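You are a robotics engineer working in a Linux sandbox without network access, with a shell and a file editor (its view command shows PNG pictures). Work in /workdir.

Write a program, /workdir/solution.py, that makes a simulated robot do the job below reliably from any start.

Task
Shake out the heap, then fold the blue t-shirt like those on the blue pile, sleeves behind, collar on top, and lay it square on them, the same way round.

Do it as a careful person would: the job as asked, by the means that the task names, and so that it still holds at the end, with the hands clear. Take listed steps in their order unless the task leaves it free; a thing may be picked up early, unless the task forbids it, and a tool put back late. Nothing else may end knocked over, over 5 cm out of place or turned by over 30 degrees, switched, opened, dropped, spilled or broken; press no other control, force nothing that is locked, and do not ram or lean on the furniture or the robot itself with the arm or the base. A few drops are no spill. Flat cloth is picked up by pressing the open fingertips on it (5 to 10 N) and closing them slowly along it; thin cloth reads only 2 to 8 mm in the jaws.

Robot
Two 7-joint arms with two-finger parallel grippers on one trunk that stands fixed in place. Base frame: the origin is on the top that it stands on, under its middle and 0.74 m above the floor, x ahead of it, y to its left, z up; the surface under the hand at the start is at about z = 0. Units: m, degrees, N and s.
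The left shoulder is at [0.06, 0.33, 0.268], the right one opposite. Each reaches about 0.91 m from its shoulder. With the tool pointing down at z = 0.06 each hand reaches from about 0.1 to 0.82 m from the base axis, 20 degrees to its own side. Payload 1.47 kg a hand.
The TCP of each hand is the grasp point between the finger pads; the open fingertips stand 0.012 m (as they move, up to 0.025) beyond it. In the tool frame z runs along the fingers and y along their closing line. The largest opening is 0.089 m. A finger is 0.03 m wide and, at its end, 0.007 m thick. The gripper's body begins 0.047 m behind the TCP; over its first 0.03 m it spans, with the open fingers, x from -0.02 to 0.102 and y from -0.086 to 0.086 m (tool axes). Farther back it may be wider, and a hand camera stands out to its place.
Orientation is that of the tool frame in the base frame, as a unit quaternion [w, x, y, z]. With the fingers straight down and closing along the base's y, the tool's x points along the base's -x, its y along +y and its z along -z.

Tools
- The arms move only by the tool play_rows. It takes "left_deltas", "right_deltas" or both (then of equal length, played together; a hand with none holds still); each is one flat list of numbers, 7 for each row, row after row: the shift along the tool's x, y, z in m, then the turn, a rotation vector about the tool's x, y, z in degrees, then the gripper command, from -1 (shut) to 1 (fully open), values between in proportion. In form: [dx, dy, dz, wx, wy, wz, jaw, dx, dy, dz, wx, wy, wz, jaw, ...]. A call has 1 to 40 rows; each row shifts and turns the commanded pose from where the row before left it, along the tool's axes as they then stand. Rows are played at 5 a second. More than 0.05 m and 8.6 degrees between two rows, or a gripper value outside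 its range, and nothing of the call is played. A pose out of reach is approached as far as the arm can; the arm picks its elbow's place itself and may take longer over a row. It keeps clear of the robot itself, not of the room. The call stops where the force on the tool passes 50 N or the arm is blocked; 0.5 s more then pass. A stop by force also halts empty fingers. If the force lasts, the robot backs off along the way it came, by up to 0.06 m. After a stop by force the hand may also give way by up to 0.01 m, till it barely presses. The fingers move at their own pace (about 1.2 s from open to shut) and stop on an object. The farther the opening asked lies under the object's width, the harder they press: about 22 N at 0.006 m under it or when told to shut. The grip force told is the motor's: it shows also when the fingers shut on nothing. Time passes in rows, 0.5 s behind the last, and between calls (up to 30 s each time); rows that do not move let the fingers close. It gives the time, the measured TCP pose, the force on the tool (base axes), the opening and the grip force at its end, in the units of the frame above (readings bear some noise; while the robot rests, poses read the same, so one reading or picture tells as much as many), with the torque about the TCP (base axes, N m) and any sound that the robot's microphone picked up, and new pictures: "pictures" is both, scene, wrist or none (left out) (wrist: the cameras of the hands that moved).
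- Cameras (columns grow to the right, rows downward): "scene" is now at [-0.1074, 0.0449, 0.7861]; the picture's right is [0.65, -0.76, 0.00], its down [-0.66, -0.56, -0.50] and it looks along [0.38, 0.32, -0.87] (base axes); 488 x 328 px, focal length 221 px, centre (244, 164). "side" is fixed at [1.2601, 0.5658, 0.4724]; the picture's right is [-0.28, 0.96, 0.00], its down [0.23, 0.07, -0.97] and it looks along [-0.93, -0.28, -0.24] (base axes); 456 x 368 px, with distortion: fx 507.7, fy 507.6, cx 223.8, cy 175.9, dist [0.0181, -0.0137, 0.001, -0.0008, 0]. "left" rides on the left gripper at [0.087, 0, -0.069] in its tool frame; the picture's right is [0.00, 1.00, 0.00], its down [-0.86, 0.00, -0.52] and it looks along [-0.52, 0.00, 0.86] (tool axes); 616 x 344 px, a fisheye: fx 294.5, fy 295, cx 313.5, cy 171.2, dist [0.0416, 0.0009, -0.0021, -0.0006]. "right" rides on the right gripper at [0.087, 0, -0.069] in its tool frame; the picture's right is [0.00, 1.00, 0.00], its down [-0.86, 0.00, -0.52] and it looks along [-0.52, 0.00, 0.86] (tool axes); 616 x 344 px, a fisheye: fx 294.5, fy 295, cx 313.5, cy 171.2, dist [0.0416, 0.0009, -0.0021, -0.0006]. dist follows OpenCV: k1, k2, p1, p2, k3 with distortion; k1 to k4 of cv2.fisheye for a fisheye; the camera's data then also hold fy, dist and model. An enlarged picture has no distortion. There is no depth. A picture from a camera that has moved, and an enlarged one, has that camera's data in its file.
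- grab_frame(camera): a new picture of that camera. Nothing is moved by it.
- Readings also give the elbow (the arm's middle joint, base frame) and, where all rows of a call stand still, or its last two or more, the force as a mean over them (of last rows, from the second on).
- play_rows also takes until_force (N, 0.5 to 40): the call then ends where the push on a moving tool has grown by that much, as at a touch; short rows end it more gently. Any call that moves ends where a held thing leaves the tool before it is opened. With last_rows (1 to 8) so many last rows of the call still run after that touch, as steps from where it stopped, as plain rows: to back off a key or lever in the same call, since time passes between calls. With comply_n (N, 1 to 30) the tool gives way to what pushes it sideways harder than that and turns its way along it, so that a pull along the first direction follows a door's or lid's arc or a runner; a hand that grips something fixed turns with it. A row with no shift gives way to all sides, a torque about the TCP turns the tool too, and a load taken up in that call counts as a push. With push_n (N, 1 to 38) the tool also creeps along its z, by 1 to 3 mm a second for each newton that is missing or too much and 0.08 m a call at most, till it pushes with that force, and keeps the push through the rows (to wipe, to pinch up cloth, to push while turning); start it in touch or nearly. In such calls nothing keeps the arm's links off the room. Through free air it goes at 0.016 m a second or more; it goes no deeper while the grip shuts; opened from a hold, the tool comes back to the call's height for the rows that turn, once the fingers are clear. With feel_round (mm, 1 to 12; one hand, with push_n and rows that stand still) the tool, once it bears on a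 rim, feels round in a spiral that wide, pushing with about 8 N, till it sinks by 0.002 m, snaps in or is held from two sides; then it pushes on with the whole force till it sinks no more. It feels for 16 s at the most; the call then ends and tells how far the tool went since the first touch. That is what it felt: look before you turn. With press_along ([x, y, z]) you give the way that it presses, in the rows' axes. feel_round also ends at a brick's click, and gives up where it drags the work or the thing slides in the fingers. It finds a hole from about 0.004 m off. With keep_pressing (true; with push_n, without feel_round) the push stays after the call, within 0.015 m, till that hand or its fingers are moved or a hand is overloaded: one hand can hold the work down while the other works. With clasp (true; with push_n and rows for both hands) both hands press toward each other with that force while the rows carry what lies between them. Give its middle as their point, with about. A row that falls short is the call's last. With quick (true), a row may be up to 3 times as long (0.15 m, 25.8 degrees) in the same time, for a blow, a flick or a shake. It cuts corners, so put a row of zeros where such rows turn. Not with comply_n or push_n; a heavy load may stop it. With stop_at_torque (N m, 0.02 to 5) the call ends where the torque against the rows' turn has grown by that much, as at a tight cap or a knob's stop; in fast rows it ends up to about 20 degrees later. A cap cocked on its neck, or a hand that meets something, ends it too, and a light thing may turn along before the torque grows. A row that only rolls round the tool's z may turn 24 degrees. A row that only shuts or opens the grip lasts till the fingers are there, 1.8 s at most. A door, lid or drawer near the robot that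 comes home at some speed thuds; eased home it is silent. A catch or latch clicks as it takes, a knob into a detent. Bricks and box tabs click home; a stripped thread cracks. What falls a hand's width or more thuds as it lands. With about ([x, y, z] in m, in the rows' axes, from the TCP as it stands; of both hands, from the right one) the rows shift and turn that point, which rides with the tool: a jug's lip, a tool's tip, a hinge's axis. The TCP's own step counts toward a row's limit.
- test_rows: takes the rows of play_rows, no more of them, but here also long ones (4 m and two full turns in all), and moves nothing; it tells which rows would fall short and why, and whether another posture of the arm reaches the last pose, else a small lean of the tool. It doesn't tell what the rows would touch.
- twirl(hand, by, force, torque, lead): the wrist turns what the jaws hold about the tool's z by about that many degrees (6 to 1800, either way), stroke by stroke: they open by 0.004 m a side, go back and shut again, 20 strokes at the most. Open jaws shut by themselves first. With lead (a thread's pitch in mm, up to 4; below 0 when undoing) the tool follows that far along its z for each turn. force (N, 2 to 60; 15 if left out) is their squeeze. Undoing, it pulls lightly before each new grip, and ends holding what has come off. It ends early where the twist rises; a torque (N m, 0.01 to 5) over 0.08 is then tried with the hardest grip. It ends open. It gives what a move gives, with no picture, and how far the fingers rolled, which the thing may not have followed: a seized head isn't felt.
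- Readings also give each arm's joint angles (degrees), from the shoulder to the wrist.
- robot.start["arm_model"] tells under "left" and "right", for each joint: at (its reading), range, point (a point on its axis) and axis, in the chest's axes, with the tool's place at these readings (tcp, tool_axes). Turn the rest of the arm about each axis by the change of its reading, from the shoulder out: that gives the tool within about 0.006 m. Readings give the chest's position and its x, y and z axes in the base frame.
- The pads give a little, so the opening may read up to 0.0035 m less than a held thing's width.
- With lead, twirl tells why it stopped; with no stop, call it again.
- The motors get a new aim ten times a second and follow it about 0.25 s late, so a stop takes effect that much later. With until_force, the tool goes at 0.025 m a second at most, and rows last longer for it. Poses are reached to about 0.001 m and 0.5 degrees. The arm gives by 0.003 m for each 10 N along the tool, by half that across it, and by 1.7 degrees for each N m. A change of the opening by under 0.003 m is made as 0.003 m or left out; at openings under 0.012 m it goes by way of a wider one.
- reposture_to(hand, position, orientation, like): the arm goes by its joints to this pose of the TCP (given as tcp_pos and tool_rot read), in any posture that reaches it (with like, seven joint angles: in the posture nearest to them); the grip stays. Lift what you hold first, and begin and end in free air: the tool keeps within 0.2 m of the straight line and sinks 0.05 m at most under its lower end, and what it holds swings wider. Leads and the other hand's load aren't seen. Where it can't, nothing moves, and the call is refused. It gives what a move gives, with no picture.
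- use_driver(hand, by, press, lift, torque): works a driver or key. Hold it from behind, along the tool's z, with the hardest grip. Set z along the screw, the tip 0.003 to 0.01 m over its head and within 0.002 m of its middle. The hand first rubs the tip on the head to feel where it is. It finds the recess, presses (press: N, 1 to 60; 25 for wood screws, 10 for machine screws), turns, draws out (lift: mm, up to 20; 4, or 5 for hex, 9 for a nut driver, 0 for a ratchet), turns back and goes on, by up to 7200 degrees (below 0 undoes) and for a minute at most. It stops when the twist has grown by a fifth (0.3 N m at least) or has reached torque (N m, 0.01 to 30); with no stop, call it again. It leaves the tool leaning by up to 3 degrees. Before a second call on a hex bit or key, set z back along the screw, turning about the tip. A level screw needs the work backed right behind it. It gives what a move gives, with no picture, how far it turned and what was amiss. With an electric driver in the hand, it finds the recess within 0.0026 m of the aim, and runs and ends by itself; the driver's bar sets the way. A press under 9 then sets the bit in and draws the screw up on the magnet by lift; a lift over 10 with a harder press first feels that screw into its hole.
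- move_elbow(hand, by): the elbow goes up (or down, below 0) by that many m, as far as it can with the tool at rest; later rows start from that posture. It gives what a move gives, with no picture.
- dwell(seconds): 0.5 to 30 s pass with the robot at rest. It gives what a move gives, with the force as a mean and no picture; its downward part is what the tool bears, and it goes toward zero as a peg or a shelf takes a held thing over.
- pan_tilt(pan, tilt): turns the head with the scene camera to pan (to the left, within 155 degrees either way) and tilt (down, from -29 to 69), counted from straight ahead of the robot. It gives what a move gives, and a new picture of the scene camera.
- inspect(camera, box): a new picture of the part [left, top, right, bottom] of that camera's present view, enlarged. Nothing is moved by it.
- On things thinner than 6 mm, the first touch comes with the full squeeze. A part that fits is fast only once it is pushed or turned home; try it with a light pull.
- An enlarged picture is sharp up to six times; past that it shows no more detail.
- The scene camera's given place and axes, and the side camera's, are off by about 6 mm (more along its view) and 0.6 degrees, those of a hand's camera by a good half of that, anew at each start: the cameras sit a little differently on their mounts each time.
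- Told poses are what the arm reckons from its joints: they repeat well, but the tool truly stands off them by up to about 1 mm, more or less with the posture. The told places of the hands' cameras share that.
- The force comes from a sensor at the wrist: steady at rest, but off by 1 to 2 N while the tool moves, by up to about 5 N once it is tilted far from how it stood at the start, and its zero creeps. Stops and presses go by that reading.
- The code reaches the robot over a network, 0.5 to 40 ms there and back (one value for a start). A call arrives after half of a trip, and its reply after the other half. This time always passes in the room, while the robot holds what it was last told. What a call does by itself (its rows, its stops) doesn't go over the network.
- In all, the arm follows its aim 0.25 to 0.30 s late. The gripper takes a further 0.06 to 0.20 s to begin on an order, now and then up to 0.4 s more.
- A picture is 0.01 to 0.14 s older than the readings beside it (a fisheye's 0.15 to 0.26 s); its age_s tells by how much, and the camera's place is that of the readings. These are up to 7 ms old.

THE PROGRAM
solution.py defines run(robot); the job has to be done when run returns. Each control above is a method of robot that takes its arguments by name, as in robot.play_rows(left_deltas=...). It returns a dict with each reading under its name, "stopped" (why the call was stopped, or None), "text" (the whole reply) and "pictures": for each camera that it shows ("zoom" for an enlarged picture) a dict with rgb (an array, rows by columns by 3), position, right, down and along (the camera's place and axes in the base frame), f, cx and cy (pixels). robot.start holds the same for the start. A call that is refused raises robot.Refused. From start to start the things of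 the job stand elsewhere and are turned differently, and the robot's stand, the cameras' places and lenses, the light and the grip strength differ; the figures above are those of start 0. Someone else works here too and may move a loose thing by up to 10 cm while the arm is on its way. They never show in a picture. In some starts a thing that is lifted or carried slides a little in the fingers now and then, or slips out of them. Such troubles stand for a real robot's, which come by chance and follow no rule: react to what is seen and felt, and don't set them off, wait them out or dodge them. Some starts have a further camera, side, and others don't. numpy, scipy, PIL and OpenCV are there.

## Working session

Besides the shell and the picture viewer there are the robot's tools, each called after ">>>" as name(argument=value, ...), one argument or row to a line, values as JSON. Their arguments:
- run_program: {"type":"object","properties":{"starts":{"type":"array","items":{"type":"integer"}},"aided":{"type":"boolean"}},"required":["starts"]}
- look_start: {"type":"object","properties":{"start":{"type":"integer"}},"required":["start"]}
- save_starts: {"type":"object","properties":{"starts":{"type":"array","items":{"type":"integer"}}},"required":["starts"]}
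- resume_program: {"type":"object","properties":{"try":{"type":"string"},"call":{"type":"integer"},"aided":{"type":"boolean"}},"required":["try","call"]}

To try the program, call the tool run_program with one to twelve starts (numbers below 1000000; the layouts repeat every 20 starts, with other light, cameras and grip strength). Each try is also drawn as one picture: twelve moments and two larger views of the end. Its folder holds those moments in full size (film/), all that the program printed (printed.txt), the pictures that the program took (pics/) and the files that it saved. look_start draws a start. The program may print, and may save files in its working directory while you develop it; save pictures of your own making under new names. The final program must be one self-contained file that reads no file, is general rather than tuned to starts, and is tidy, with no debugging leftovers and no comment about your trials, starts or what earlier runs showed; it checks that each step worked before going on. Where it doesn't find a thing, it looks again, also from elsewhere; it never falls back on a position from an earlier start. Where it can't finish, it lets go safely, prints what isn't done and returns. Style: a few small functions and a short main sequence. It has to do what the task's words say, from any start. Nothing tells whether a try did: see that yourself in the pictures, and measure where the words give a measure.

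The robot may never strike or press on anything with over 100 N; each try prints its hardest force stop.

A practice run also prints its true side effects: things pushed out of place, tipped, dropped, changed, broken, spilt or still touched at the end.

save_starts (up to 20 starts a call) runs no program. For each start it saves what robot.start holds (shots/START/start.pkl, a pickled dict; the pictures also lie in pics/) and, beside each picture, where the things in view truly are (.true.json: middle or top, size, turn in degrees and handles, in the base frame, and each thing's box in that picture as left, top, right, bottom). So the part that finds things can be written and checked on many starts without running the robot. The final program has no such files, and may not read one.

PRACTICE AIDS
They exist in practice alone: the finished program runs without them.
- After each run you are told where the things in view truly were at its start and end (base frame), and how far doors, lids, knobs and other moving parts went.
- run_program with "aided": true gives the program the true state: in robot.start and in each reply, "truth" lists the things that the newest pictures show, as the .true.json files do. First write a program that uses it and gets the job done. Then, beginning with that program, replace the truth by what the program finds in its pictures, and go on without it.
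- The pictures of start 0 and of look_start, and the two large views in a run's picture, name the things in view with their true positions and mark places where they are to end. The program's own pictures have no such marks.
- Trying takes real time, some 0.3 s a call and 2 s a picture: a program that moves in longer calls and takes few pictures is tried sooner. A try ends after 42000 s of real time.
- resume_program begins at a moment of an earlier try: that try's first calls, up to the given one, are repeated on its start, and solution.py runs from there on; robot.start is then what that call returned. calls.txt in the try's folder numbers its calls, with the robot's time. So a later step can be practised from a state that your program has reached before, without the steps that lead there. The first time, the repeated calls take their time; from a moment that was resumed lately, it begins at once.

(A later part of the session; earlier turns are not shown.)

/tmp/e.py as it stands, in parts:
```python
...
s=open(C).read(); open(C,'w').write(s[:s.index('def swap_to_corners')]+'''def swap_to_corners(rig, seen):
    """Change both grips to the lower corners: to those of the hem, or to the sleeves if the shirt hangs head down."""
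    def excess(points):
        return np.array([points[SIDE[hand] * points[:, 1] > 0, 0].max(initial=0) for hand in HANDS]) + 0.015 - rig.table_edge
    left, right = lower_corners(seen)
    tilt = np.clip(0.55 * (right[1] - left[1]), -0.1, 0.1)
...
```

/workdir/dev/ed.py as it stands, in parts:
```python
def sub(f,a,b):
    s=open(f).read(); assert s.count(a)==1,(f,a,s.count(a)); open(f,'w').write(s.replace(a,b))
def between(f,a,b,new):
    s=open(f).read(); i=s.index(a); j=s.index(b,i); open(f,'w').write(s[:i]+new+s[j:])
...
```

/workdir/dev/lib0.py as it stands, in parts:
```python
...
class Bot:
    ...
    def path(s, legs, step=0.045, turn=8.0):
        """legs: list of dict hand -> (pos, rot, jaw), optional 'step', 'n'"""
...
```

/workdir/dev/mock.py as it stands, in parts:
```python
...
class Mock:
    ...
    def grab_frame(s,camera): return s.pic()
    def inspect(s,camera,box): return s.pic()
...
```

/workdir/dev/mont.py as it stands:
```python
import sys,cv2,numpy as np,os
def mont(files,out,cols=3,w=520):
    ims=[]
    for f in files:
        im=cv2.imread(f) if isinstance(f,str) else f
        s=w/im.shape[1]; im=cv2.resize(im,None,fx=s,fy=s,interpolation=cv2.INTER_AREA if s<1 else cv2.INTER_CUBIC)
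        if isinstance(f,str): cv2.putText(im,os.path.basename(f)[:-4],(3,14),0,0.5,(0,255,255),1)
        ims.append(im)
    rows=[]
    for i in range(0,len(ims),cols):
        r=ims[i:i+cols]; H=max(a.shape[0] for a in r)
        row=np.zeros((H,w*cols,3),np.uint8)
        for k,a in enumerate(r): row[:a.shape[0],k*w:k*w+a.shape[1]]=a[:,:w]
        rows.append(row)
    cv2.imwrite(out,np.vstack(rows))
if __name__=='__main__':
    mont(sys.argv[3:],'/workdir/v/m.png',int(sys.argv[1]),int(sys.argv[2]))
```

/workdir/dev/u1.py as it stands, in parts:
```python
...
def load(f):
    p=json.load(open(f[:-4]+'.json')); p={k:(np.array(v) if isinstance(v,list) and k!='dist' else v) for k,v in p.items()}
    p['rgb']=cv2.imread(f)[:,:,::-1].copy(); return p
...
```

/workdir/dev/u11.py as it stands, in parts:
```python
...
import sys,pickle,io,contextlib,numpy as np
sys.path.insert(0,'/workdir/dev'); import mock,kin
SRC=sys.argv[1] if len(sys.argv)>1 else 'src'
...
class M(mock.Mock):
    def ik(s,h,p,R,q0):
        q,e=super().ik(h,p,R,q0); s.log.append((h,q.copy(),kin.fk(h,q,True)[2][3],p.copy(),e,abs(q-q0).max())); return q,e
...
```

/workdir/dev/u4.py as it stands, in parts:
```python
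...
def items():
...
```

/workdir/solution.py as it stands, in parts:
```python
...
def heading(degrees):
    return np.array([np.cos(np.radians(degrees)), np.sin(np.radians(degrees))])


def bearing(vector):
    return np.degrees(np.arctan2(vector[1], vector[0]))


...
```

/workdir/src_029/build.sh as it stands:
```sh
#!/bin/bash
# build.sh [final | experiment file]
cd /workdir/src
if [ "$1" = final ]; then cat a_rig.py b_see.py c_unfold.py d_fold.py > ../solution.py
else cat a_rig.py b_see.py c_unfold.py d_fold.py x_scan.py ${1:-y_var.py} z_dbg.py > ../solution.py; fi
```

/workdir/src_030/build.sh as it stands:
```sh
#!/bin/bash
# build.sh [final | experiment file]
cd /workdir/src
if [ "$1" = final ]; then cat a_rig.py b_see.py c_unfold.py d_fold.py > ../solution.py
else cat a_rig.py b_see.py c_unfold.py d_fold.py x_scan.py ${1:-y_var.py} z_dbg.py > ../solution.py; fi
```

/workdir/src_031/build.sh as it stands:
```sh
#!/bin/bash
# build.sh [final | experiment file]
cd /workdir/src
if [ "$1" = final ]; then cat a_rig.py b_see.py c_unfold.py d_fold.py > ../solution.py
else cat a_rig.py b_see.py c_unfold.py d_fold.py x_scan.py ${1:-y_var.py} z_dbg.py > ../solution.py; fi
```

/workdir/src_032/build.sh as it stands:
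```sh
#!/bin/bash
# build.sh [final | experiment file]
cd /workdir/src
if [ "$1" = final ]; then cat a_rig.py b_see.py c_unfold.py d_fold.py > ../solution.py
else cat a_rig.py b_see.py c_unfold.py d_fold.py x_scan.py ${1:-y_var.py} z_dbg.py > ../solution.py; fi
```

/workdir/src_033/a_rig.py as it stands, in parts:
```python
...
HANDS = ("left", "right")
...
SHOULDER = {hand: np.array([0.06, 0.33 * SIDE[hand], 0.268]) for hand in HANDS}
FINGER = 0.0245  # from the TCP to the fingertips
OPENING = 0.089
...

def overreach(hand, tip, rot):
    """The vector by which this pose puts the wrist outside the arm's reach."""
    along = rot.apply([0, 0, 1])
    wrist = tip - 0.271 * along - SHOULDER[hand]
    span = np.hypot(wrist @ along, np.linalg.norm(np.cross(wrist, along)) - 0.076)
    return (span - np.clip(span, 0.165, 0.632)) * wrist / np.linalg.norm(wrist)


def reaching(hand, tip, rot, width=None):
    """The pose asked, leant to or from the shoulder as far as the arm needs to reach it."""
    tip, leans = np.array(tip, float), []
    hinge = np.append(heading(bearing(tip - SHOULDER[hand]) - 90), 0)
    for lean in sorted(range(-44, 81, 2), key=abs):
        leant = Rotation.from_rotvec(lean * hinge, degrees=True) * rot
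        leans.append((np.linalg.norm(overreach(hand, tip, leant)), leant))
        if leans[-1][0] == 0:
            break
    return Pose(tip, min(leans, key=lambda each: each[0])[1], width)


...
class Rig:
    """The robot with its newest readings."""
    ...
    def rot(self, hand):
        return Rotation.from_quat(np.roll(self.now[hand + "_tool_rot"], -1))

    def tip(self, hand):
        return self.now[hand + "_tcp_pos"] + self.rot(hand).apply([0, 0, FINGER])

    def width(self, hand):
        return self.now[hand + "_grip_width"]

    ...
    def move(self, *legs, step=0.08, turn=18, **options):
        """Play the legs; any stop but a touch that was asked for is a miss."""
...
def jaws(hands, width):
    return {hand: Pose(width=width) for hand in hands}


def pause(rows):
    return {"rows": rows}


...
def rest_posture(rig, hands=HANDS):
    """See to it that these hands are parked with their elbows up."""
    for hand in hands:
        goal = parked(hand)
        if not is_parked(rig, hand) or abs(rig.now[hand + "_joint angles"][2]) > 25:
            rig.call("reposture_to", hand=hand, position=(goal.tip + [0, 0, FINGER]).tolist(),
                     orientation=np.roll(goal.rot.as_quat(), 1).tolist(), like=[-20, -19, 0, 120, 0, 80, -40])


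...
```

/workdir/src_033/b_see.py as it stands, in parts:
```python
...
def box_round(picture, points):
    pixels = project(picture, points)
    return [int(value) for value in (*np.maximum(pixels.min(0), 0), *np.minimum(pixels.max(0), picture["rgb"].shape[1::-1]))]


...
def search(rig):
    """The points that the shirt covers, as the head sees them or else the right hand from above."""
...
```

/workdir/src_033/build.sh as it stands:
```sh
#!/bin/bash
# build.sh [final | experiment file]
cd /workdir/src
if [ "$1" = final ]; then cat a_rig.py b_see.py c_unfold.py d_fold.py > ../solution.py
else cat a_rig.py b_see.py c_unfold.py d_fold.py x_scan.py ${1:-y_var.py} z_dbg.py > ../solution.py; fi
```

View /workdir/v/m.png

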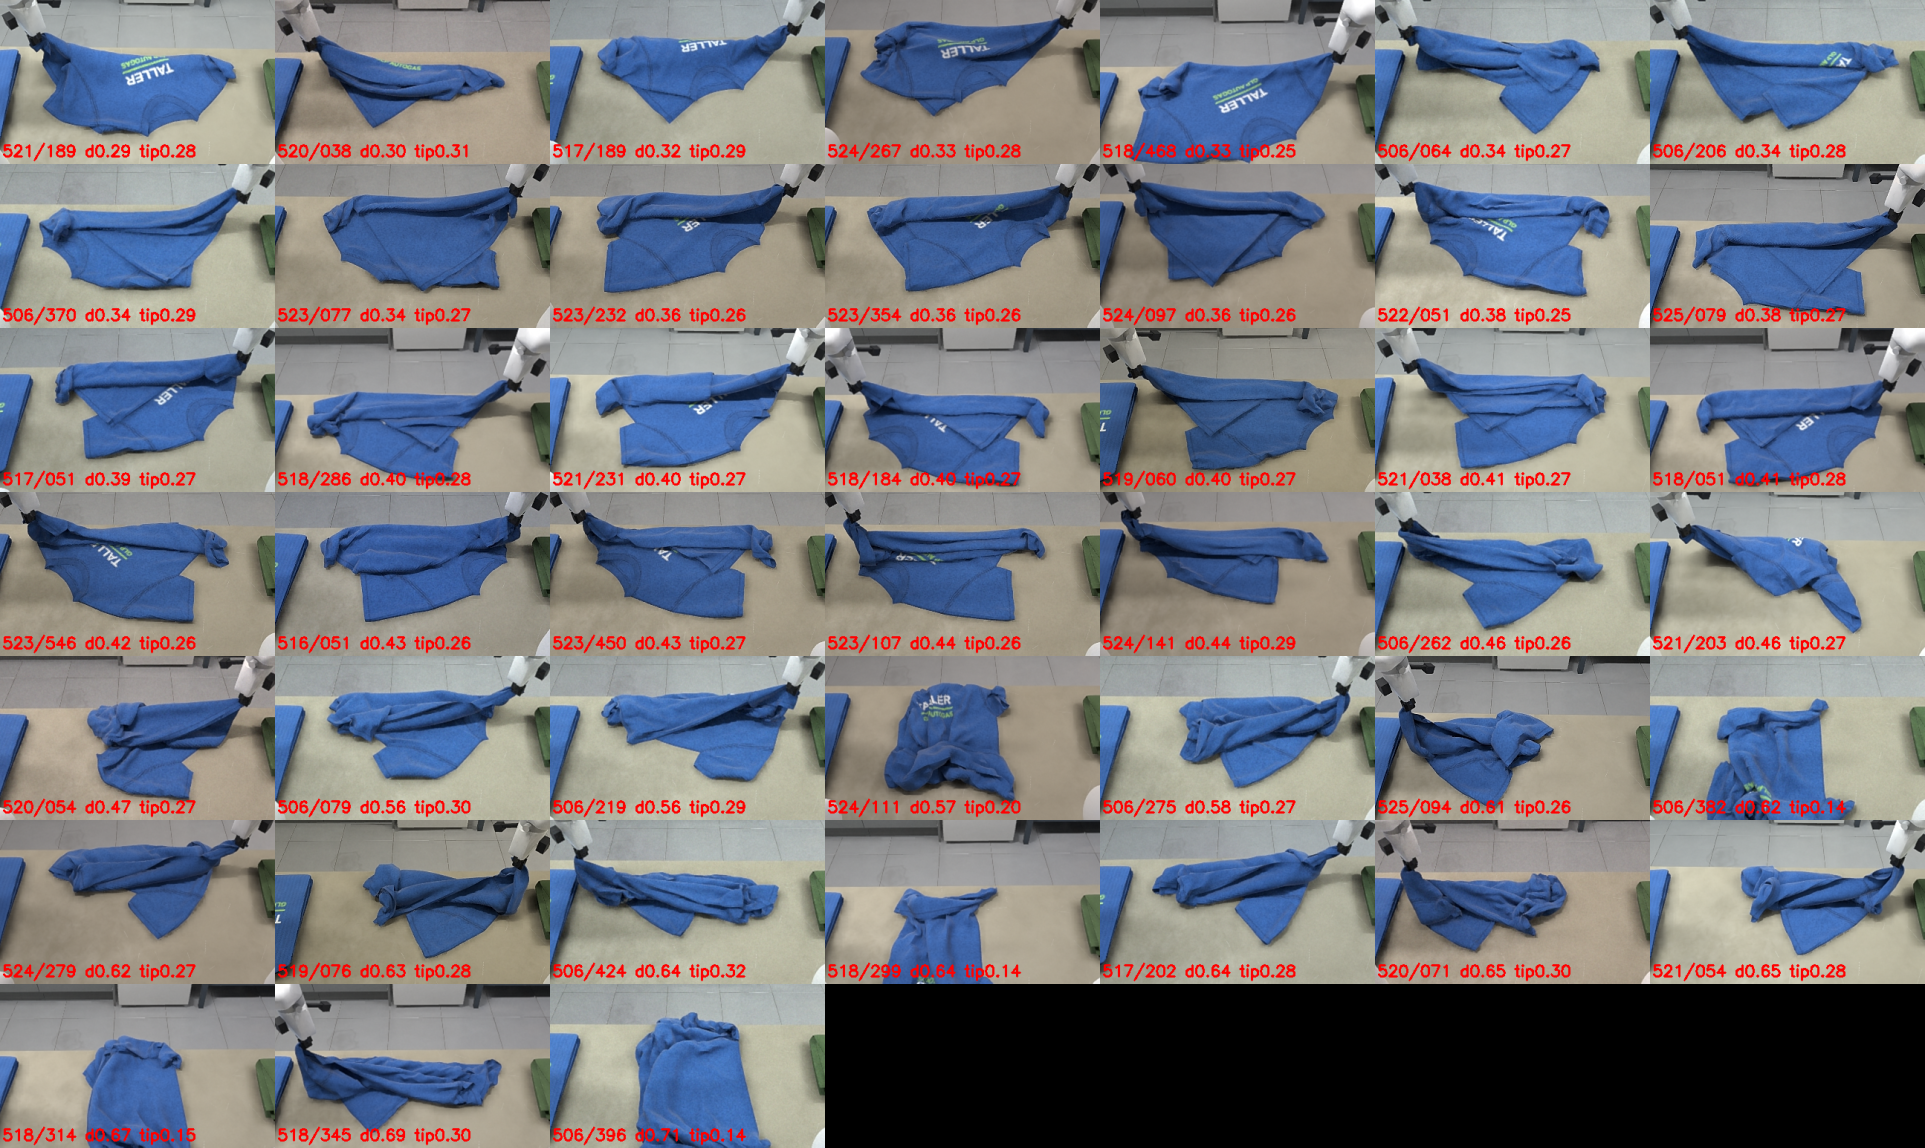

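```bash
cd /workdir; cp src_033/c_unfold.py src/c_unfold.py; cat > /tmp/e3.py <<'EOF'
import sys; sys.path.insert(0,'/workdir/dev')
from ed import *
between(A,'def overreach(','def reaching(','''def outside(vector, least, most):
    """The part of the vector by which its length misses this range."""
    length = np.linalg.norm(vector)
    return vector * (1 - np.clip(length, least, most) / length)


def overreach(hand, tip, rot):
    """The vector by which this pose puts the wrist out of the arm's reach, or drives the elbow back into the room."""
    along = rot.apply([0, 0, 1])
    flange = tip - 0.271 * along - SHOULDER[hand]
    across = flange - (flange @ along) * along
    wrist = flange - 0.076 * across / np.linalg.norm(across)
    return outside(wrist, 0.165, 0.632) + outside(wrist - ELBOW_LIMIT, FOREARM, np.inf)


''')
sub(A,'''FINGER = 0.0245''','''ELBOW_LIMIT = np.array([-0.195, 0, 0.225])  # from the shoulder; farther back the upper arm meets the notice board
FOREARM = 0.351
FINGER = 0.0245''')
EOF
python /tmp/e3.py
OMP_NUM_THREADS=1 python dev/u12.py | cut -c1-110;  OMP_NUM_THREADS=1 python dev/u11.py | cut -c1-110
cat > dev/u13.py <<'EOF'
"""full mock run; dumps each call's rows as poses for comparing two builds"""
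import sys,pickle,numpy as np,io,contextlib
sys.path.insert(0,'/workdir/dev'); import mock,kin
OUT=sys.argv.pop(); LOG=[]; ik=mock.Mock.ik
def ik2(s,h,p,R,q0):
    q,e=ik(s,h,p,R,q0); f=sys._getframe(1); names=[]
    while f: names.append(f.f_code.co_name); f=f.f_back
    LOG.append((s.n,h,'/'.join([n for n in names if n not in('call','move','carry','<module>','run','fold_and_stack','play_rows')][:2]),p.copy(),R.as_quat(),kin.fk(h,q,True)[2][3],q,e)); return q,e
mock.Mock.ik=ik2
with contextlib.redirect_stdout(io.StringIO()): exec(open('/workdir/dev/t16.py').read())
pickle.dump(LOG,open(OUT,'wb'))
EOF
cat > dev/u14.py <<'EOF'
import pickle,numpy as np
from scipy.spatial.transform import Rotation as Rot
A,B=(pickle.load(open(f'/tmp/{n}.pkl','rb')) for n in('old','new'))
for k in sorted({l[:3] for l in A}):
    a,b=([l for l in L if l[:3]==k] for L in(A,B))
    if not b: print(k,'missing'); continue
    n=min(len(a),len(b)); d=max(np.linalg.norm(x[3]-y[3]) for x,y in zip(a,b)); de=np.linalg.norm(a[-1][3]-b[-1][3]); r=np.degrees((Rot.from_quat(a[-1][4]).inv()*Rot.from_quat(b[-1][4])).magnitude())
    ea,eb=(min(l[5][0] for l in L) for L in(a,b))
    if d>0.0015 or r>0.5 or len(a)!=len(b) or ea<-0.125: print(k,len(a),len(b),'dmax %.3f dend %.3f rot %.1f elbow %.3f -> %.3f  short %.3f %.3f'%(d,de,r,ea,eb,max(l[7] for l in a),max(l[7] for l in b)))
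EOF
(cd src_033; cat a_rig.py b_see.py c_unfold.py d_fold.py x_scan.py y_var.py z_dbg.py > ../solution.py); SP=0.68 TOP=42/s011 python dev/u13.py "[0.36,0.54,2]" /tmp/old.pkl; bash src/build.sh; SP=0.68 TOP=42/s011 python dev/u13.py "[0.36,0.54,2]" /tmp/new.pkl; python dev/u14.py; cp runs/033_start506/solution.py solution.py
```

```text
lowest  0.50 0.18 | l row  7 elbow [-0.14  0.34  0.49] J2 -52 tcp [0.3  0.26 0.39] J3max 2 dq 14 e 0.000 | r r
lowest  0.50 0.10 | l row  8 elbow [-0.14  0.33  0.49] J2 -52 tcp [0.33 0.26 0.36] J3max 2 dq 14 e 0.000 | r r
lowest  0.50 0.25 | l row  7 elbow [-0.14  0.35  0.49] J2 -51 tcp [0.29 0.25 0.4 ] J3max 2 dq 14 e 0.000 | r r
lowest  0.50 0.30 | l row  7 elbow [-0.13  0.36  0.5 ] J2 -50 tcp [0.27 0.25 0.4 ] J3max 2 dq 14 e 0.000 | r r
lowest  0.50 0.36 | l row  7 elbow [-0.14  0.34  0.49] J2 -51 tcp [0.25 0.25 0.4 ] J3max 2 dq 14 e 0.000 | r r
lowest  0.50 0.40 | l row  7 elbow [-0.14  0.3   0.49] J2 -52 tcp [0.25 0.26 0.44] J3max 2 dq 14 e 0.000 | r r
lowest  0.72 0.10 | l row 12 elbow [-0.13  0.3   0.5 ] J2 -50 tcp [0.25 0.36 0.14] J3max 1 dq 13 e 0.000 | r r
lowest  0.72 0.18 | l row 10 elbow [-0.12  0.3   0.5 ] J2 -50 tcp [0.25 0.36 0.22] J3max 1 dq 14 e 0.000 | r r
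lowest  0.72 0.25 | l row  9 elbow [-0.13  0.29  0.5 ] J2 -50 tcp [0.25 0.36 0.29] J3max 2 dq 14 e 0.000 | r r
lowest  0.72 0.30 | l row  8 elbow [-0.12  0.28  0.5 ] J2 -50 tcp [0.25 0.36 0.34] J3max 2 dq 14 e 0.000 | r r
lowest  0.72 0.36 | l row  7 elbow [-0.1   0.24  0.5 ] J2 -48 tcp [0.25 0.37 0.4 ] J3max 2 dq 10 e 0.000 | r r
lowest  0.72 0.40 | l row  8 elbow [-0.08  0.25  0.52] J2 -47 tcp [0.29 0.37 0.42] J3max 2 dq 14 e 0.000 | r r
(('right', 0.16, -0.1, 'spread'), np.float64(-0.133), ('right', -53, [-0.13, -0.38, 0.49], [0.35, -0.23, 0.59]
(('right', 0.16, -0.2, 'spread'), np.float64(-0.138), ('right', -52, [-0.14, -0.34, 0.49], [0.34, -0.28, 0.57]
(('right', 0.16, -0.27, 'spread'), np.float64(-0.136), ('right', -51, [-0.14, -0.34, 0.49], [0.31, -0.3, 0.44]
(('right', 0.16, -0.33, 'spread'), np.float64(-0.135), ('right', -51, [-0.13, -0.32, 0.49], [0.22, -0.33, 0.2]
(('right', 0.19, -0.1, 'spread'), np.float64(-0.129), ('right', -52, [-0.13, -0.4, 0.49], [0.35, -0.22, 0.57])
(('right', 0.19, -0.2, 'spread'), np.float64(-0.138), ('right', -52, [-0.14, -0.33, 0.49], [0.34, -0.28, 0.56]
(('right', 0.19, -0.27, 'spread'), np.float64(-0.136), ('right', -51, [-0.14, -0.33, 0.49], [0.33, -0.3, 0.44]
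(('right', 0.19, -0.33, 'spread'), np.float64(-0.135), ('right', -51, [-0.13, -0.32, 0.49], [0.24, -0.33, 0.2]
(('right', 0.225, -0.1, 'spread'), np.float64(-0.127), ('right', -52, [-0.13, -0.4, 0.49], [0.36, -0.21, 0.56]
(('right', 0.225, -0.2, 'spread'), np.float64(-0.138), ('right', -52, [-0.14, -0.33, 0.49], [0.35, -0.27, 0.56
(('right', 0.225, -0.27, 'spread'), np.float64(-0.136), ('right', -51, [-0.14, -0.32, 0.49], [0.35, -0.3, 0.43
(('right', 0.225, -0.33, 'spread'), np.float64(-0.135), ('right', -51, [-0.13, -0.32, 0.49], [0.27, -0.33, 0.2
(('right', 0.26, -0.1, 'spread'), np.float64(-0.126), ('right', -52, [-0.13, -0.4, 0.49], [0.36, -0.2, 0.56]))
(('right', 0.26, -0.2, 'spread'), np.float64(-0.138), ('right', -52, [-0.14, -0.33, 0.49], [0.36, -0.27, 0.56]
(('right', 0.26, -0.27, 'spread'), np.float64(-0.136), ('right', -51, [-0.14, -0.34, 0.49], [0.36, -0.29, 0.35
(('right', 0.26, -0.33, 'spread'), np.float64(-0.135), ('right', -51, [-0.13, -0.32, 0.49], [0.3, -0.33, 0.2])
lowest  0.72 0.42 | l row  8 elbow [-0.07  0.24  0.52] J2 -44 tcp [0.29 0.37 0.44] J3max 2 dq 14 e 0.000 | r r
lowest  0.78 0.30 | l row  8 elbow [-0.11  0.25  0.5 ] J2 -49 tcp [0.25 0.39 0.34] J3max 2 dq 14 e 0.000 | r r
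lowest  0.72 0.25 | l row  9 elbow [-0.13  0.29  0.5 ] J2 -50 tcp [0.25 0.36 0.29] J3max 2 dq 14 e 0.000 | r r
lowest  0.72 0.33 | l row  8 elbow [-0.11  0.26  0.5 ] J2 -48 tcp [0.25 0.36 0.37] J3max 2 dq 14 e 0.000 | r r
lowest  0.60 0.35 | l row  8 elbow [-0.13  0.3   0.5 ] J2 -50 tcp [0.25 0.3  0.39] J3max 2 dq 14 e 0.000 | r r
lowest  0.66 0.35 | l row  8 elbow [-0.12  0.27  0.5 ] J2 -49 tcp [0.25 0.33 0.39] J3max 2 dq 14 e 0.000 | r r
lowest  0.66 0.44 | l row  7 elbow [-0.08  0.25  0.52] J2 -45 tcp [0.29 0.34 0.46] J3max 3 dq 14 e 0.000 | r r
lowest  0.60 0.50 | l row  7 elbow [-0.07  0.27  0.53] J2 -41 tcp [0.33 0.31 0.49] J3max 3 dq 14 e 0.000 | r r
lowest  0.52 0.40 | l row  7 elbow [-0.13  0.29  0.49] J2 -52 tcp [0.25 0.27 0.44] J3max 2 dq 10 e 0.000 | r r
lowest  0.52 0.55 | l row  8 elbow [-0.08  0.3   0.53] J2 -40 tcp [0.38 0.27 0.51] J3max 4 dq 16 e 0.000 | r r
lowest  0.42 0.40 | l row  7 elbow [-0.13  0.35  0.49] J2 -51 tcp [0.25 0.22 0.44] J3max 2 dq 10 e 0.000 | r r
lowest  0.42 0.65 | l row  7 elbow [-0.08  0.28  0.53] J2 -40 tcp [0.37 0.22 0.61] J3max 5 dq 19 e 0.000 | r r
corners 0.60 0.45 | l row 23 elbow [-0.06  0.34  0.54] J2 -35 tcp [0.25 0.3  0.3 ] J3max 2 dq 16 e 0.000 | r r
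corners 0.72 0.42 | l row 23 elbow [-0.06  0.32  0.54] J2 -35 tcp [0.25 0.36 0.27] J3max 1 dq 12 e 0.000 | r r
corners 0.66 0.54 | l row 25 elbow [-0.06  0.34  0.54] J2 -35 tcp [0.25 0.3  0.29] J3max 2 dq 16 e 0.000 | r r
corners 0.66 0.44 | l row 24 elbow [-0.07  0.33  0.54] J2 -35 tcp [0.25 0.33 0.29] J3max 2 dq 16 e 0.000 | r r
corners 0.60 0.58 | l row 25 elbow [-0.06  0.35  0.54] J2 -35 tcp [0.25 0.28 0.33] J3max 2 dq 16 e 0.000 | r r
corners 0.52 0.55 | l row 25 elbow [-0.05  0.36  0.54] J2 -33 tcp [0.25 0.25 0.29] J3max 2 dq 14 e 0.000 | r r
corners 0.52 0.66 | l row 26 elbow [-0.08  0.38  0.52] J2 -41 tcp [0.25 0.25 0.35] J3max 3 dq 19 e 0.000 | r r
corners 0.42 0.66 | l row 26 elbow [-0.07  0.39  0.53] J2 -38 tcp [0.25 0.21 0.35] J3max 3 dq 18 e 0.000 | r r
(39, 'left', 'let_go/swap_to_corners') 4 3 dmax 0.040 dend 0.000 rot 0.0 elbow -0.011 -> -0.011  short 0.000 0.000
(39, 'right', 'let_go/swap_to_corners') 4 3 dmax 0.040 dend 0.000 rot 0.0 elbow -0.011 -> -0.011  short 0.000 0.000
(62, 'left', 'let_go/fold_side') 3 4 dmax 0.040 dend 0.000 rot 0.0 elbow 0.165 -> 0.165  short 0.000 0.000
(62, 'right', 'let_go/fold_side') 3 4 dmax 0.040 dend 0.000 rot 0.0 elbow 0.080 -> 0.080  short 0.000 0.000
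(71, 'left', 'let_go/fold_side') 3 4 dmax 0.040 dend 0.000 rot 0.0 elbow 0.089 -> 0.089  short 0.000 0.000
(71, 'right', 'let_go/fold_side') 3 4 dmax 0.040 dend 0.000 rot 0.0 elbow 0.147 -> 0.147  short 0.000 0.000
(80, 'right', 'let_go/firm_up') 4 4 dmax 0.003 dend 0.003 rot 6.0 elbow -0.039 -> -0.021  short 0.000 0.000
(86, 'left', 'let_go/firm_up') 4 3 dmax 0.040 dend 0.000 rot 0.0 elbow -0.007 -> -0.007  short 0.000 0.000
(86, 'right', 'let_go/firm_up') 4 3 dmax 0.040 dend 0.003 rot 6.0 elbow -0.039 -> -0.021  short 0.000 0.000
```

```bash
cd /workdir; cat > /tmp/e4.py <<'EOF'
import sys; sys.path.insert(0,'/workdir/dev')
from ed import *
sub(A,'''    return outside(wrist, 0.165, 0.632) + outside(wrist - ELBOW_LIMIT, FOREARM, np.inf)
''','''    elbow = np.append(-ELBOW_BACK * heading(bearing(wrist)), np.sqrt(UPPER_ARM ** 2 - ELBOW_BACK ** 2))
    return outside(wrist, 0.165, 0.632) + outside(wrist - elbow, FOREARM, np.inf)
''')
sub(A,'''ELBOW_LIMIT = np.array([-0.195, 0, 0.225])  # from the shoulder; farther back the upper arm meets the notice board
FOREARM = 0.351
''','''UPPER_ARM, FOREARM = 0.298, 0.351
ELBOW_BACK = 0.195  # so far the elbow may swing behind the shoulder and keep clear of the notice board
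''')
sub(A,"or drives the elbow back into the room.","or drives the elbow too far back.")
EOF
python /tmp/e4.py
OMP_NUM_THREADS=1 python dev/u12.py | cut -c1-110 | awk 'NR%3==1'; bash src/build.sh; SP=0.68 TOP=42/s011 python dev/u13.py "[0.36,0.54,2]" /tmp/new.pkl; python dev/u14.py; cp runs/033_start506/solution.py solution.py
python - <<'EOF'
import numpy as np
def lib(d):
    G={}
    for n in ('a_rig','b_see','c_unfold','d_fold'): exec(open(f'/workdir/{d}/{n}.py').read(),G)
    return G
O,N=lib('src_033'),lib('src')
def cmp(name,f):
    a,b=f(O),f(N); d=np.degrees((a.rot.inv()*b.rot).magnitude())
    if d>0.1: print(name,'lean change %.0f'%d)
for x in(0.205,0.22,0.24):
  for z in(0.008,0.04,0.09,0.11):
    for h,y,yaw in(('left',0.12,82),('right',-0.14,120)): cmp(f'packet {h} {x} {z}',lambda G:G['pose'](h,[x,y,z],yaw,8*G['heading'](yaw-90)))
for x in(0.21,0.23,0.26):
  for z in(0,0.05,0.11):
    for y in(-0.21,-0.27): cmp(f'corner {x} {y} {z}',lambda G:G['pose']('right',[x,y,z],0,(8,0)))
cmp('wait',lambda G:G['pose']('right',[0.28,-0.4,0.14],0))
for x,y in (0.37, 0.52), (0.44, 0.42), (0.34, 0.62): cmp(f'look {x}',lambda G:G['pose']('left',[x,y,0.4],0,(22,0)))
for x in(0.2,0.22,0.24):
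  for z in(0.05,0.235,0.3,0.4,0.5,0.6): cmp(f'level {x} {z}',lambda G:G['level']('left',x,0.21,z))
for h in('left','right'):
  for a in((0.375,0,0.42),(0.39,-0.1,0.835),(0.42,0.2,0.76),(0.42,0.33,0.76),(0.42,0.43,0.76),(0.42,0.33,0.64),(0.4,0.31,0.5),(0.4,0.28,0.35),(0.25,0.21,0.67),(0.25,0.26,0.57)): cmp(f'aloft {a}',lambda G:G['aloft'](h,a[0],a[1]*G['SIDE'][h],a[2]))
for y in(0.2,0.27,0.33,0.38):
    p=O['aloft']('left',0.42,y,0.76); cmp(f'shake {y}',lambda G:G['reaching']('left',p.tip-[0,0,0.12],p.rot))
EOF
```

```text
lowest  0.50 0.18 | l row  6 elbow [-0.14  0.31  0.49] J2 -52 tcp [0.31 0.26 0.45] J3max 2 dq 14 e 0.000 | r r
lowest  0.50 0.30 | l row  7 elbow [-0.13  0.36  0.5 ] J2 -50 tcp [0.27 0.25 0.4 ] J3max 2 dq 14 e 0.000 | r r
lowest  0.72 0.10 | l row 12 elbow [-0.13  0.3   0.5 ] J2 -52 tcp [0.25 0.36 0.14] J3max 1 dq 13 e 0.000 | r r
lowest  0.72 0.30 | l row  8 elbow [-0.12  0.28  0.5 ] J2 -50 tcp [0.25 0.36 0.34] J3max 2 dq 14 e 0.000 | r r
(('right', 0.16, -0.1, 'spread'), np.float64(-0.135), ('right', -53, [-0.13, -0.39, 0.48], [0.34, -0.23, 0.59]
(('right', 0.16, -0.33, 'spread'), np.float64(-0.135), ('right', -51, [-0.13, -0.32, 0.49], [0.22, -0.33, 0.2]
(('right', 0.19, -0.27, 'spread'), np.float64(-0.141), ('right', -53, [-0.14, -0.3, 0.49], [0.32, -0.31, 0.49]
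(('right', 0.225, -0.2, 'spread'), np.float64(-0.142), ('right', -53, [-0.14, -0.33, 0.49], [0.35, -0.27, 0.56
(('right', 0.26, -0.1, 'spread'), np.float64(-0.125), ('right', -52, [-0.12, -0.4, 0.49], [0.36, -0.2, 0.56]))
(('right', 0.26, -0.33, 'spread'), np.float64(-0.135), ('right', -51, [-0.14, -0.32, 0.49], [0.3, -0.33, 0.2])
corner 0.21 -0.21 0.11 lean change 4
corner 0.21 -0.27 0.11 lean change 6
corner 0.23 -0.21 0.11 lean change 2
corner 0.23 -0.27 0.11 lean change 4
corner 0.26 -0.27 0.11 lean change 4
```

```bash
cd /workdir; ls runs | awk -F_ '{c[$1]=c[$1]" "$2 $3} END{for(k in c) print k, c[k]}' | sort | cut -c1-90 | sed -n 7,28p; for r in 015_start0 016_start0 021* 025*; do ls -d runs/$r | head -2; done; head -3 runs/016_start0/calls.txt; ls runs/016_start0 runs/016_start0/pics | head -30 | tr '\n' ' '; echo; grep -h "own" runs/014_start0/log.txt | tail -6 | cut -c1-220; echo; grep -h "own" runs/015_start0/log.txt | head -2 | cut -c1-220; grep -h "own" runs/016_start0/log.txt | head -2 | cut -c1-220; cat runs/016_start0/printed.txt | head -5 | cut -c1-300
```

```text
009  start1
010  start0
011  start0
012  start1
013  start0
014  start0
015  start0
016  start0
017  start0
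018  start0 start1 start12 start16 start19 start2 start21 start3 start30 start5 start7 sta
019  start40 start41 start42 start43 start44 start45 start46 start47 start48 start49 start
020  start62 start63 start64 start65 start67 start68 start69 start70 start72 start73 start
021  start0
022  start80 start81 start82 start83 start84 start86 start87 start88 start91 start94 start
023  start100 start101 start102 start103 start104 start105 start106 start107 start108 star
024  start0 start1 start11 start13 start17 start2 start3 start4 start5 start6 start7 start
025  start203 start205 start208 start210 start211 start212 start213 start214 start215 star
026  start203 start205 start210 start211 start216 start219
027  start300 start302 start307 start308 start309 start313
028  start401 start403 start406 start409 start411 start419
029  start420 start422 start425 start427 start433 start436
030  start441 start443 start444 start448 start450 start455
runs/015_start0
runs/016_start0
runs/021_start0
runs/025_start203
runs/025_start205
1 4.5 s reposture_to
2 7.1 s reposture_to
3 8.6 s pan_tilt
runs/016_start0: calls.txt film.png log.txt printed.txt s001_first.pkl s002_packet.pkl solution.py 
   snap 12 packet own [[0.483, -0.014, 0.039], [0.491, -0.166, 0.019], [0.485, -0.065, 0.021], [0.494, -0.007, 0.018]] neck [0.597, -0.037, 0.002] open 0.33 top 0.048
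   snap 13 hanging own [[0.461, 0.001, 0.196], [0.416, -0.064, 0.154], [0.425, -0.05, 0.21], [0.449, 0.021, 0.18]] neck [0.418, -0.042, 0.084] open 0.09 top 0.462
   snap 14 hanging own [[0.444, 0.578, 0.224], [0.426, 0.527, 0.199], [0.451, 0.506, 0.25], [0.436, 0.595, 0.209]] neck [0.398, 0.531, 0.115] open 0.09 top 0.5
   snap 15 placed own [[0.381, 0.585, 0.041], [0.314, 0.516, 0.04], [0.406, 0.473, 0.04], [0.344, 0.598, 0.045]] neck [0.215, 0.537, 0.041] open 0.29 top 0.096
   snap 16 end own [[0.381, 0.585, 0.041], [0.313, 0.516, 0.04], [0.406, 0.473, 0.04], [0.344, 0.598, 0.044]] neck [0.215, 0.537, 0.041] open 0.3 top 0.097
   snap 17 above own [[0.381, 0.585, 0.041], [0.313, 0.516, 0.04], [0.406, 0.473, 0.04], [0.344, 0.598, 0.044]] neck [0.215, 0.537, 0.041] open 0.3 top 0.097

   snap 1 first own [[0.483, -0.014, 0.039], [0.491, -0.166, 0.019], [0.485, -0.065, 0.021], [0.494, -0.007, 0.018]] neck [0.597, -0.037, 0.002] open 0.33 top 0.048
   snap 2 packet own [[0.483, -0.014, 0.039], [0.491, -0.166, 0.019], [0.485, -0.065, 0.021], [0.494, -0.007, 0.018]] neck [0.597, -0.037, 0.002] open 0.33 top 0.048
   snap 1 first own [[0.483, -0.014, 0.039], [0.491, -0.166, 0.019], [0.485, -0.065, 0.021], [0.494, -0.007, 0.018]] neck [0.597, -0.037, 0.002] open 0.33 top 0.048
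   snap 2 packet own [[0.483, -0.014, 0.039], [0.491, -0.166, 0.019], [0.485, -0.065, 0.021], [0.494, -0.007, 0.018]] neck [0.597, -0.037, 0.002] open 0.33 top 0.048ls: cannot access 'runs/016_start0/pics': No such file or directory
```

```bash
cd /workdir; cat > dev/x_hook.py <<'EOF'

SIDE_VIEW = SIDEJSON
def snap(rig, tag):
    r = rig.robot; t = rig.tip("left"); pts = [t + [a, b, c] for a in (-0.1, 0.1) for b in (-0.12, 0.12) for c in (-0.1, 0.08)]
    view = r.grab_frame(camera="scene")["pictures"]["scene"] if not hasattr(rig, "v") else rig.v
    rig.v = view
    side = {k: np.array(v) if k in ("position", "right", "down", "along") else v for k, v in SIDE_VIEW.items()}; side["rgb"] = np.zeros((368, 456, 3))
    r.inspect(camera="scene", box=box_round(view, pts)); r.inspect(camera="side", box=box_round(side, pts)); r.grab_frame(camera="left")
    print(tag, rig.now["time"], t.round(3), rig.width("left"), rig.now["left_grasp_force"], rig.now["left_force"])
def run(robot):
    rig = Rig(robot); hands = HANDS
    snap(rig, "held")
    rig.move(jaws(hands, 0.04), step=0.04); snap(rig, "open")
    drawn = {hand: reaching(hand, rig.tip(hand) - rig.rot(hand).apply([0, 0, 0.04]), rig.rot(hand)) for hand in hands}
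    risen = {hand: reaching(hand, goal.tip + [0, 0, 0.0799], goal.rot) for hand, goal in drawn.items()}
    rig.move(drawn | pause(2), risen); snap(rig, "risen")
    for w in (0.055, 0.07, OPENING):
        rig.move(jaws(["left"], w), step=0.04); snap(rig, f"wide {w}")
EOF
cat > dev/mkx.sh <<'EOF'
#!/bin/bash
# mkx.sh srcdir experiment run
cd /workdir; cat $1/a_rig.py $1/b_see.py $1/c_unfold.py $1/d_fold.py > solution.py
python - "$2" "$3" >> solution.py <<'PY'
import sys,json
j=json.load(open(f'/workdir/runs/{sys.argv[2]}/pics/000_side.json'))
print(open(sys.argv[1]).read().replace('SIDEJSON',repr({k:j[k] for k in('position','right','down','along','f','cx','cy')})))
PY
EOF
bash dev/mkx.sh src_033 dev/x_hook.py 033_start518; python -c "import solution"; tail -20 solution.py | head -4 | cut -c1-250
```

```text
    print("The blue t-shirt does not lie neatly folded on the blue pile.")

SIDE_VIEW = {'position': [1.25, -0.0385, 0.4243], 'right': [0.2568, 0.9665, 0.0], 'down': [0.1964, -0.0522, -0.9791], 'along': [-0.9463, 0.2514, -0.2032], 'f': 507.7, 'cx': 223.8, 'cy': 175.9}
def snap(rig, tag):
```

>>> resume_program(
  try="033_start518",
  call=97,
)

```text
start 518: the program ran to its end; ended at 192 s after 24 calls; force stops 0; side effects: staff tee is still touched; picture: runs/034_start518/film.png
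truly, at the start (base frame, m): blue t-shirt middle [0.358, 0.177, 0.054], its own corners (two of the hem, then the upper outer ends) [[0.44, 0.138, 0.002], [0.415, 0.156, 0.002], [0.446, 0.225, 0.026], [0.435, 0.218, 0.001]], the middle of its top edge [0.328, 0.187, 0.087], 10% lying open; folded blue t-shirt middle [0.373, 0.537, 0.029], turned 90.0 degrees; folded blue t-shirt middle [0.367, 0.546, 0.009], turned 87.0 degrees
truly, at the end (base frame, m): blue t-shirt middle [0.355, -0.006, 0.028], its own corners (two of the hem, then the upper outer ends) [[0.495, -0.088, 0.013], [0.48, 0.071, 0.01], [0.378, -0.017, 0.036], [0.434, -0.035, 0.019]], the middle of its top edge [0.542, -0.039, 0.002], 25% lying open
held 184.8 [0.241 0.067 0.021] 0.0024 27.8 [-0.1, -0.4, 0.6]
open 186.5 [0.241 0.068 0.021] 0.0392 0.0 [0.4, -0.2, 0.0]
risen 188.6 [0.236 0.051 0.137] 0.0392 0.2 [0.3, 0.1, -0.3]
wide 0.055 189.8 [0.236 0.051 0.136] 0.0551 0.0 [0.1, 0.2, -0.4]
wide 0.07 191.1 [0.236 0.051 0.136] 0.0705 0.1 [0.3, 0.1, -0.4]
wide 0.089 192.3 [0.236 0.051 0.136] 0.0888 0.0 [0.0, 0.1, -0.4]
```

```bash
cd /workdir; cp runs/033_start506/solution.py solution.py; ls runs/034_start518/pics | grep png | tr '\n' ' '; cat > dev/u15.py <<'EOF'
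import sys; sys.path.insert(0,'/workdir/dev')
from mont import mont
import cv2,glob,numpy as np
fs=sorted(f for f in glob.glob(sys.argv[1]+'/pics/*.png') if '/000_' not in f and 'scene' not in f); ims=[]
for f in fs:
    im=cv2.imread(f); im=cv2.resize(np.clip(255*(im/255.)**0.75,0,255).astype(np.uint8),(420,330)); cv2.putText(im,f[-12:-4],(3,20),0,0.6,(0,0,255),2); ims.append(im)
n=int(sys.argv[2]); sel=eval(sys.argv[3]) if len(sys.argv)>3 else range(len(ims)//n)
mont([ims[i*n+k] for k in range(n) for i in sel],'/workdir/v/m.png',len(sel),420)
EOF
python dev/u15.py runs/034_start518 3 "[0,1,2,5]"
```

```text
123_scene.png 124_zoom.png 125_zoom.png 126_left.png 128_zoom.png 129_zoom.png 130_left.png 132_zoom.png 133_zoom.png 134_left.png 136_zoom.png 137_zoom.png 138_left.png 140_zoom.png 141_zoom.png 142_left.png 144_zoom.png 145_zoom.png 146_left.png 
```

View /workdir/v/m.png

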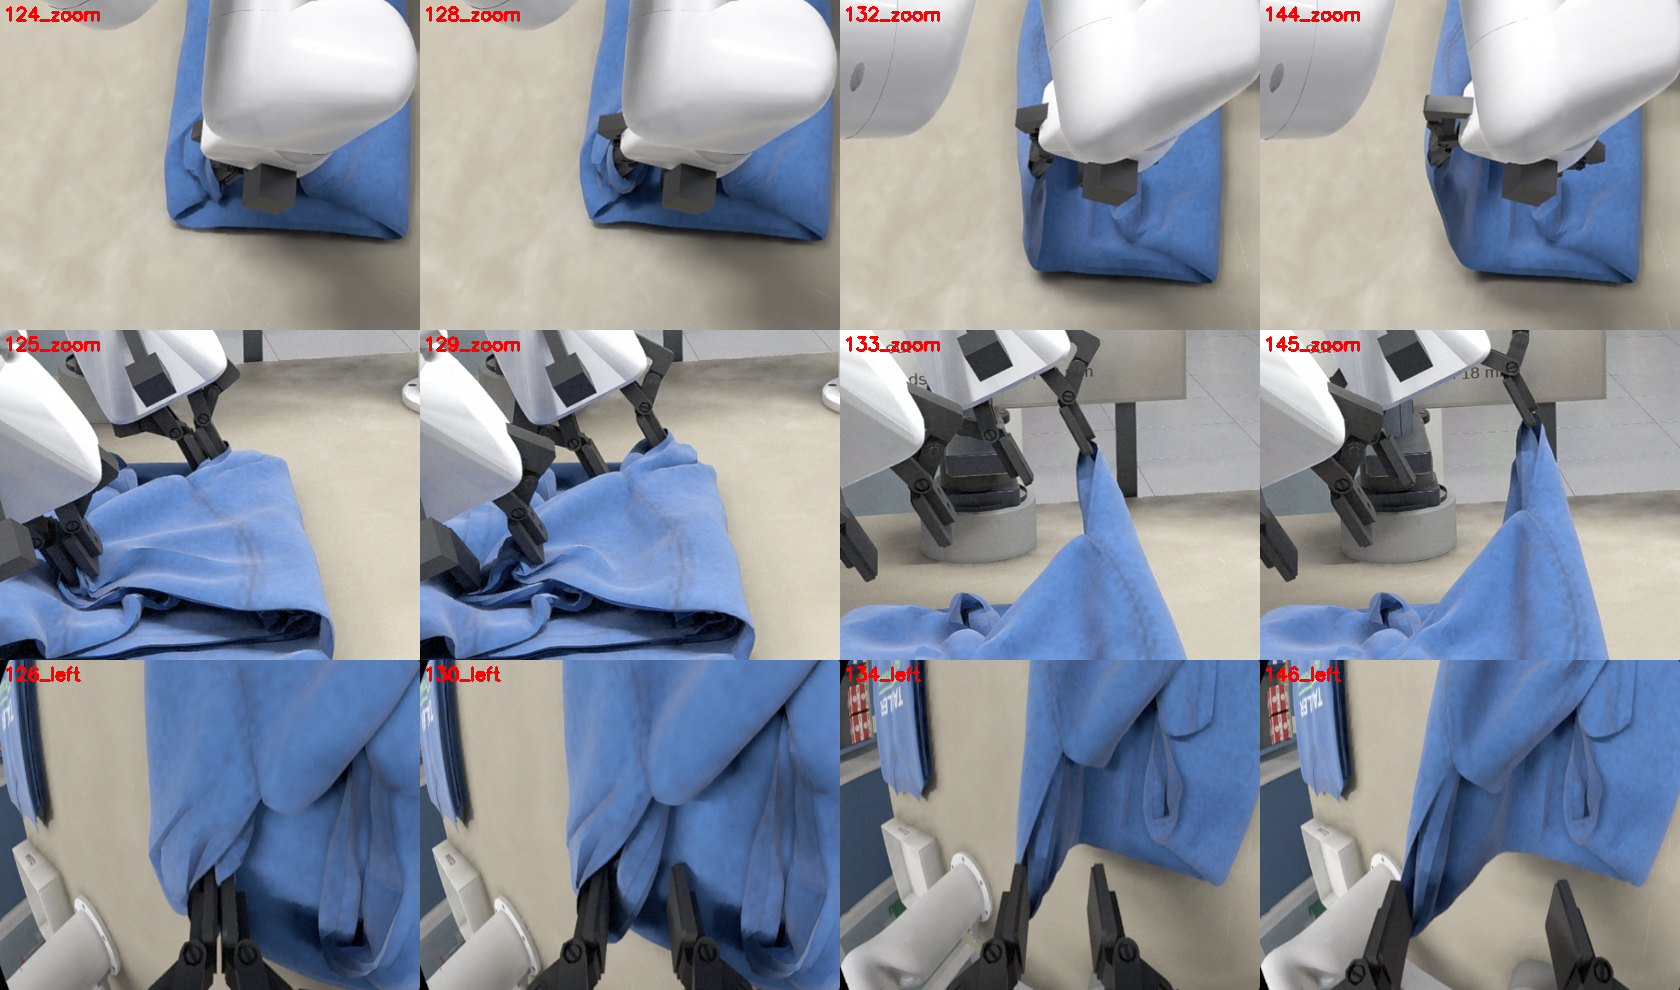

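```bash
cd /workdir; python - <<'EOF'
import glob,re
for f in sorted(glob.glob('runs/02[3-9]_*/log.txt')+glob.glob('runs/030_*/log.txt')):
    L=open(f).read().split('\n'); o=[]; on=False; F=[]
    for l in L:
        if l.startswith('halve'): on=True; o=[]; F=[]
        if on and l.startswith('  force'): last=l.split()[-1]
        if on and l.startswith('pinch'): o.append(re.search(r'w=(\S+)',l).group(1)); F.append(last[:-2])
        if on and l.startswith('fold_sides'):
            on=False
            if len(o)==4: print(f[5:-8].replace('_start','/'),'R',o[1].split(',')[1],F[1],'L',o[3].split(',')[0],F[3],end=' | ')
EOF
echo; grep -n "def find(each" -A5 src_02[5-9]/d_fold.py | grep "spot =\|return" | cut -c1-170; grep -n "partial(find, hand" src_02[3-9]/d_fold.py src_030/d_fold.py; python - <<'EOF'
import cv2,numpy as np
ims=[]
for n,c in(('125',(0.5,0.38)),('129',(0.55,0.36)),('133',(0.58,0.36)),('145',(0.65,0.28))):
    im=cv2.imread(f'/workdir/runs/034_start518/pics/{n}_zoom.png'); h,w=im.shape[:2]; x,y=int(c[0]*w),int(c[1]*h)
    ims.append(cv2.resize((255*(im[y-50:y+50,x-50:x+50]/255.)**0.6).astype(np.uint8),(400,400),interpolation=cv2.INTER_CUBIC))
cv2.imwrite('/workdir/v/m.png',np.hstack(ims))
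EOF
```

```text
027/300 R 0.0036 7.8 L 0.0036 7.6 | 027/302 R 0.0044 4.8 L 0.0024 7.9 | 027/307 R 0.004 6.1 L 0.0025 8.1 | 027/308 R 0.0032 5.4 L 0.0024 5.4 | 027/313 R 0.0026 5.9 L 0.0035 9.3 | 028/401 R 0.0024 4.8 L 0.0024 8.0 | 028/403 R 0.0036 7.7 L 0.0023 5.7 | 028/406 R 0.0025 1.9 L 0.0025 9.2 | 028/409 R 0.0036 9.0 L 0.0036 10.4 | 028/411 R 0.0025 7.0 L 0.0035 9.1 | 028/419 R 0.0036 6.0 L 0.0032 6.3 | 029/420 R 0.0033 5.1 L 0.0022 7.9 | 029/422 R 0.0032 7.4 L 0.0032 7.6 | 029/425 R 0.0032 8.1 L 0.0036 8.3 | 029/427 R 0.0029 6.2 L 0.0026 5.5 | 029/433 R 0.0027 5.9 L 0.0027 5.7 | 029/436 R 0.0029 6.9 L 0.0035 6.5 | 030/441 R 0.0036 6.9 L 0.0036 10.6 | 030/443 R 0.0027 6.3 L 0.0023 3.5 | 030/444 R 0.0045 4.6 L 0.0039 7.2 | 030/448 R 0.004 5.5 L 0.0032 5.5 | 030/450 R 0.0025 4.7 L 0.0025 6.5 | 030/455 R 0.0022 4.2 L 0.0037 9.0 | 
src_027/d_fold.py-54-        spot = edge(points, row, bearing(out)) - 0.012 * (1 + attempt) * out
src_027/d_fold.py-55-        return {each: pose(each, [*spot, 0], yaw + twist * side, (lean, 0), 0.04 + 0.01 * attempt)}
src_028/d_fold.py-54-        spot = edge(points, row, bearing(out)) - 0.012 * (1 + attempt) * out
src_028/d_fold.py-55-        return {each: pose(each, [*spot, 0], yaw + twist * side, (lean, 0), 0.04 + 0.01 * attempt)}
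src_029/d_fold.py-54-        spot = edge(points, row, bearing(out)) - 0.012 * (1 + attempt) * out
src_029/d_fold.py-55-        return {each: pose(each, [*spot, 0], yaw + twist * side, (lean, 0), 0.04 + 0.01 * attempt)}
src_027/d_fold.py:65:    grips |= take(rig, partial(find, hand, 0.03, 0, 8))
src_028/d_fold.py:65:    grips |= take(rig, partial(find, hand, 0.03, 0, 8))
src_029/d_fold.py:65:    grips |= take(rig, partial(find, hand, 0.03, 0, 8))
src_030/d_fold.py:68:    grips |= take(rig, partial(find, hand, 0.03, 0, 8))
```

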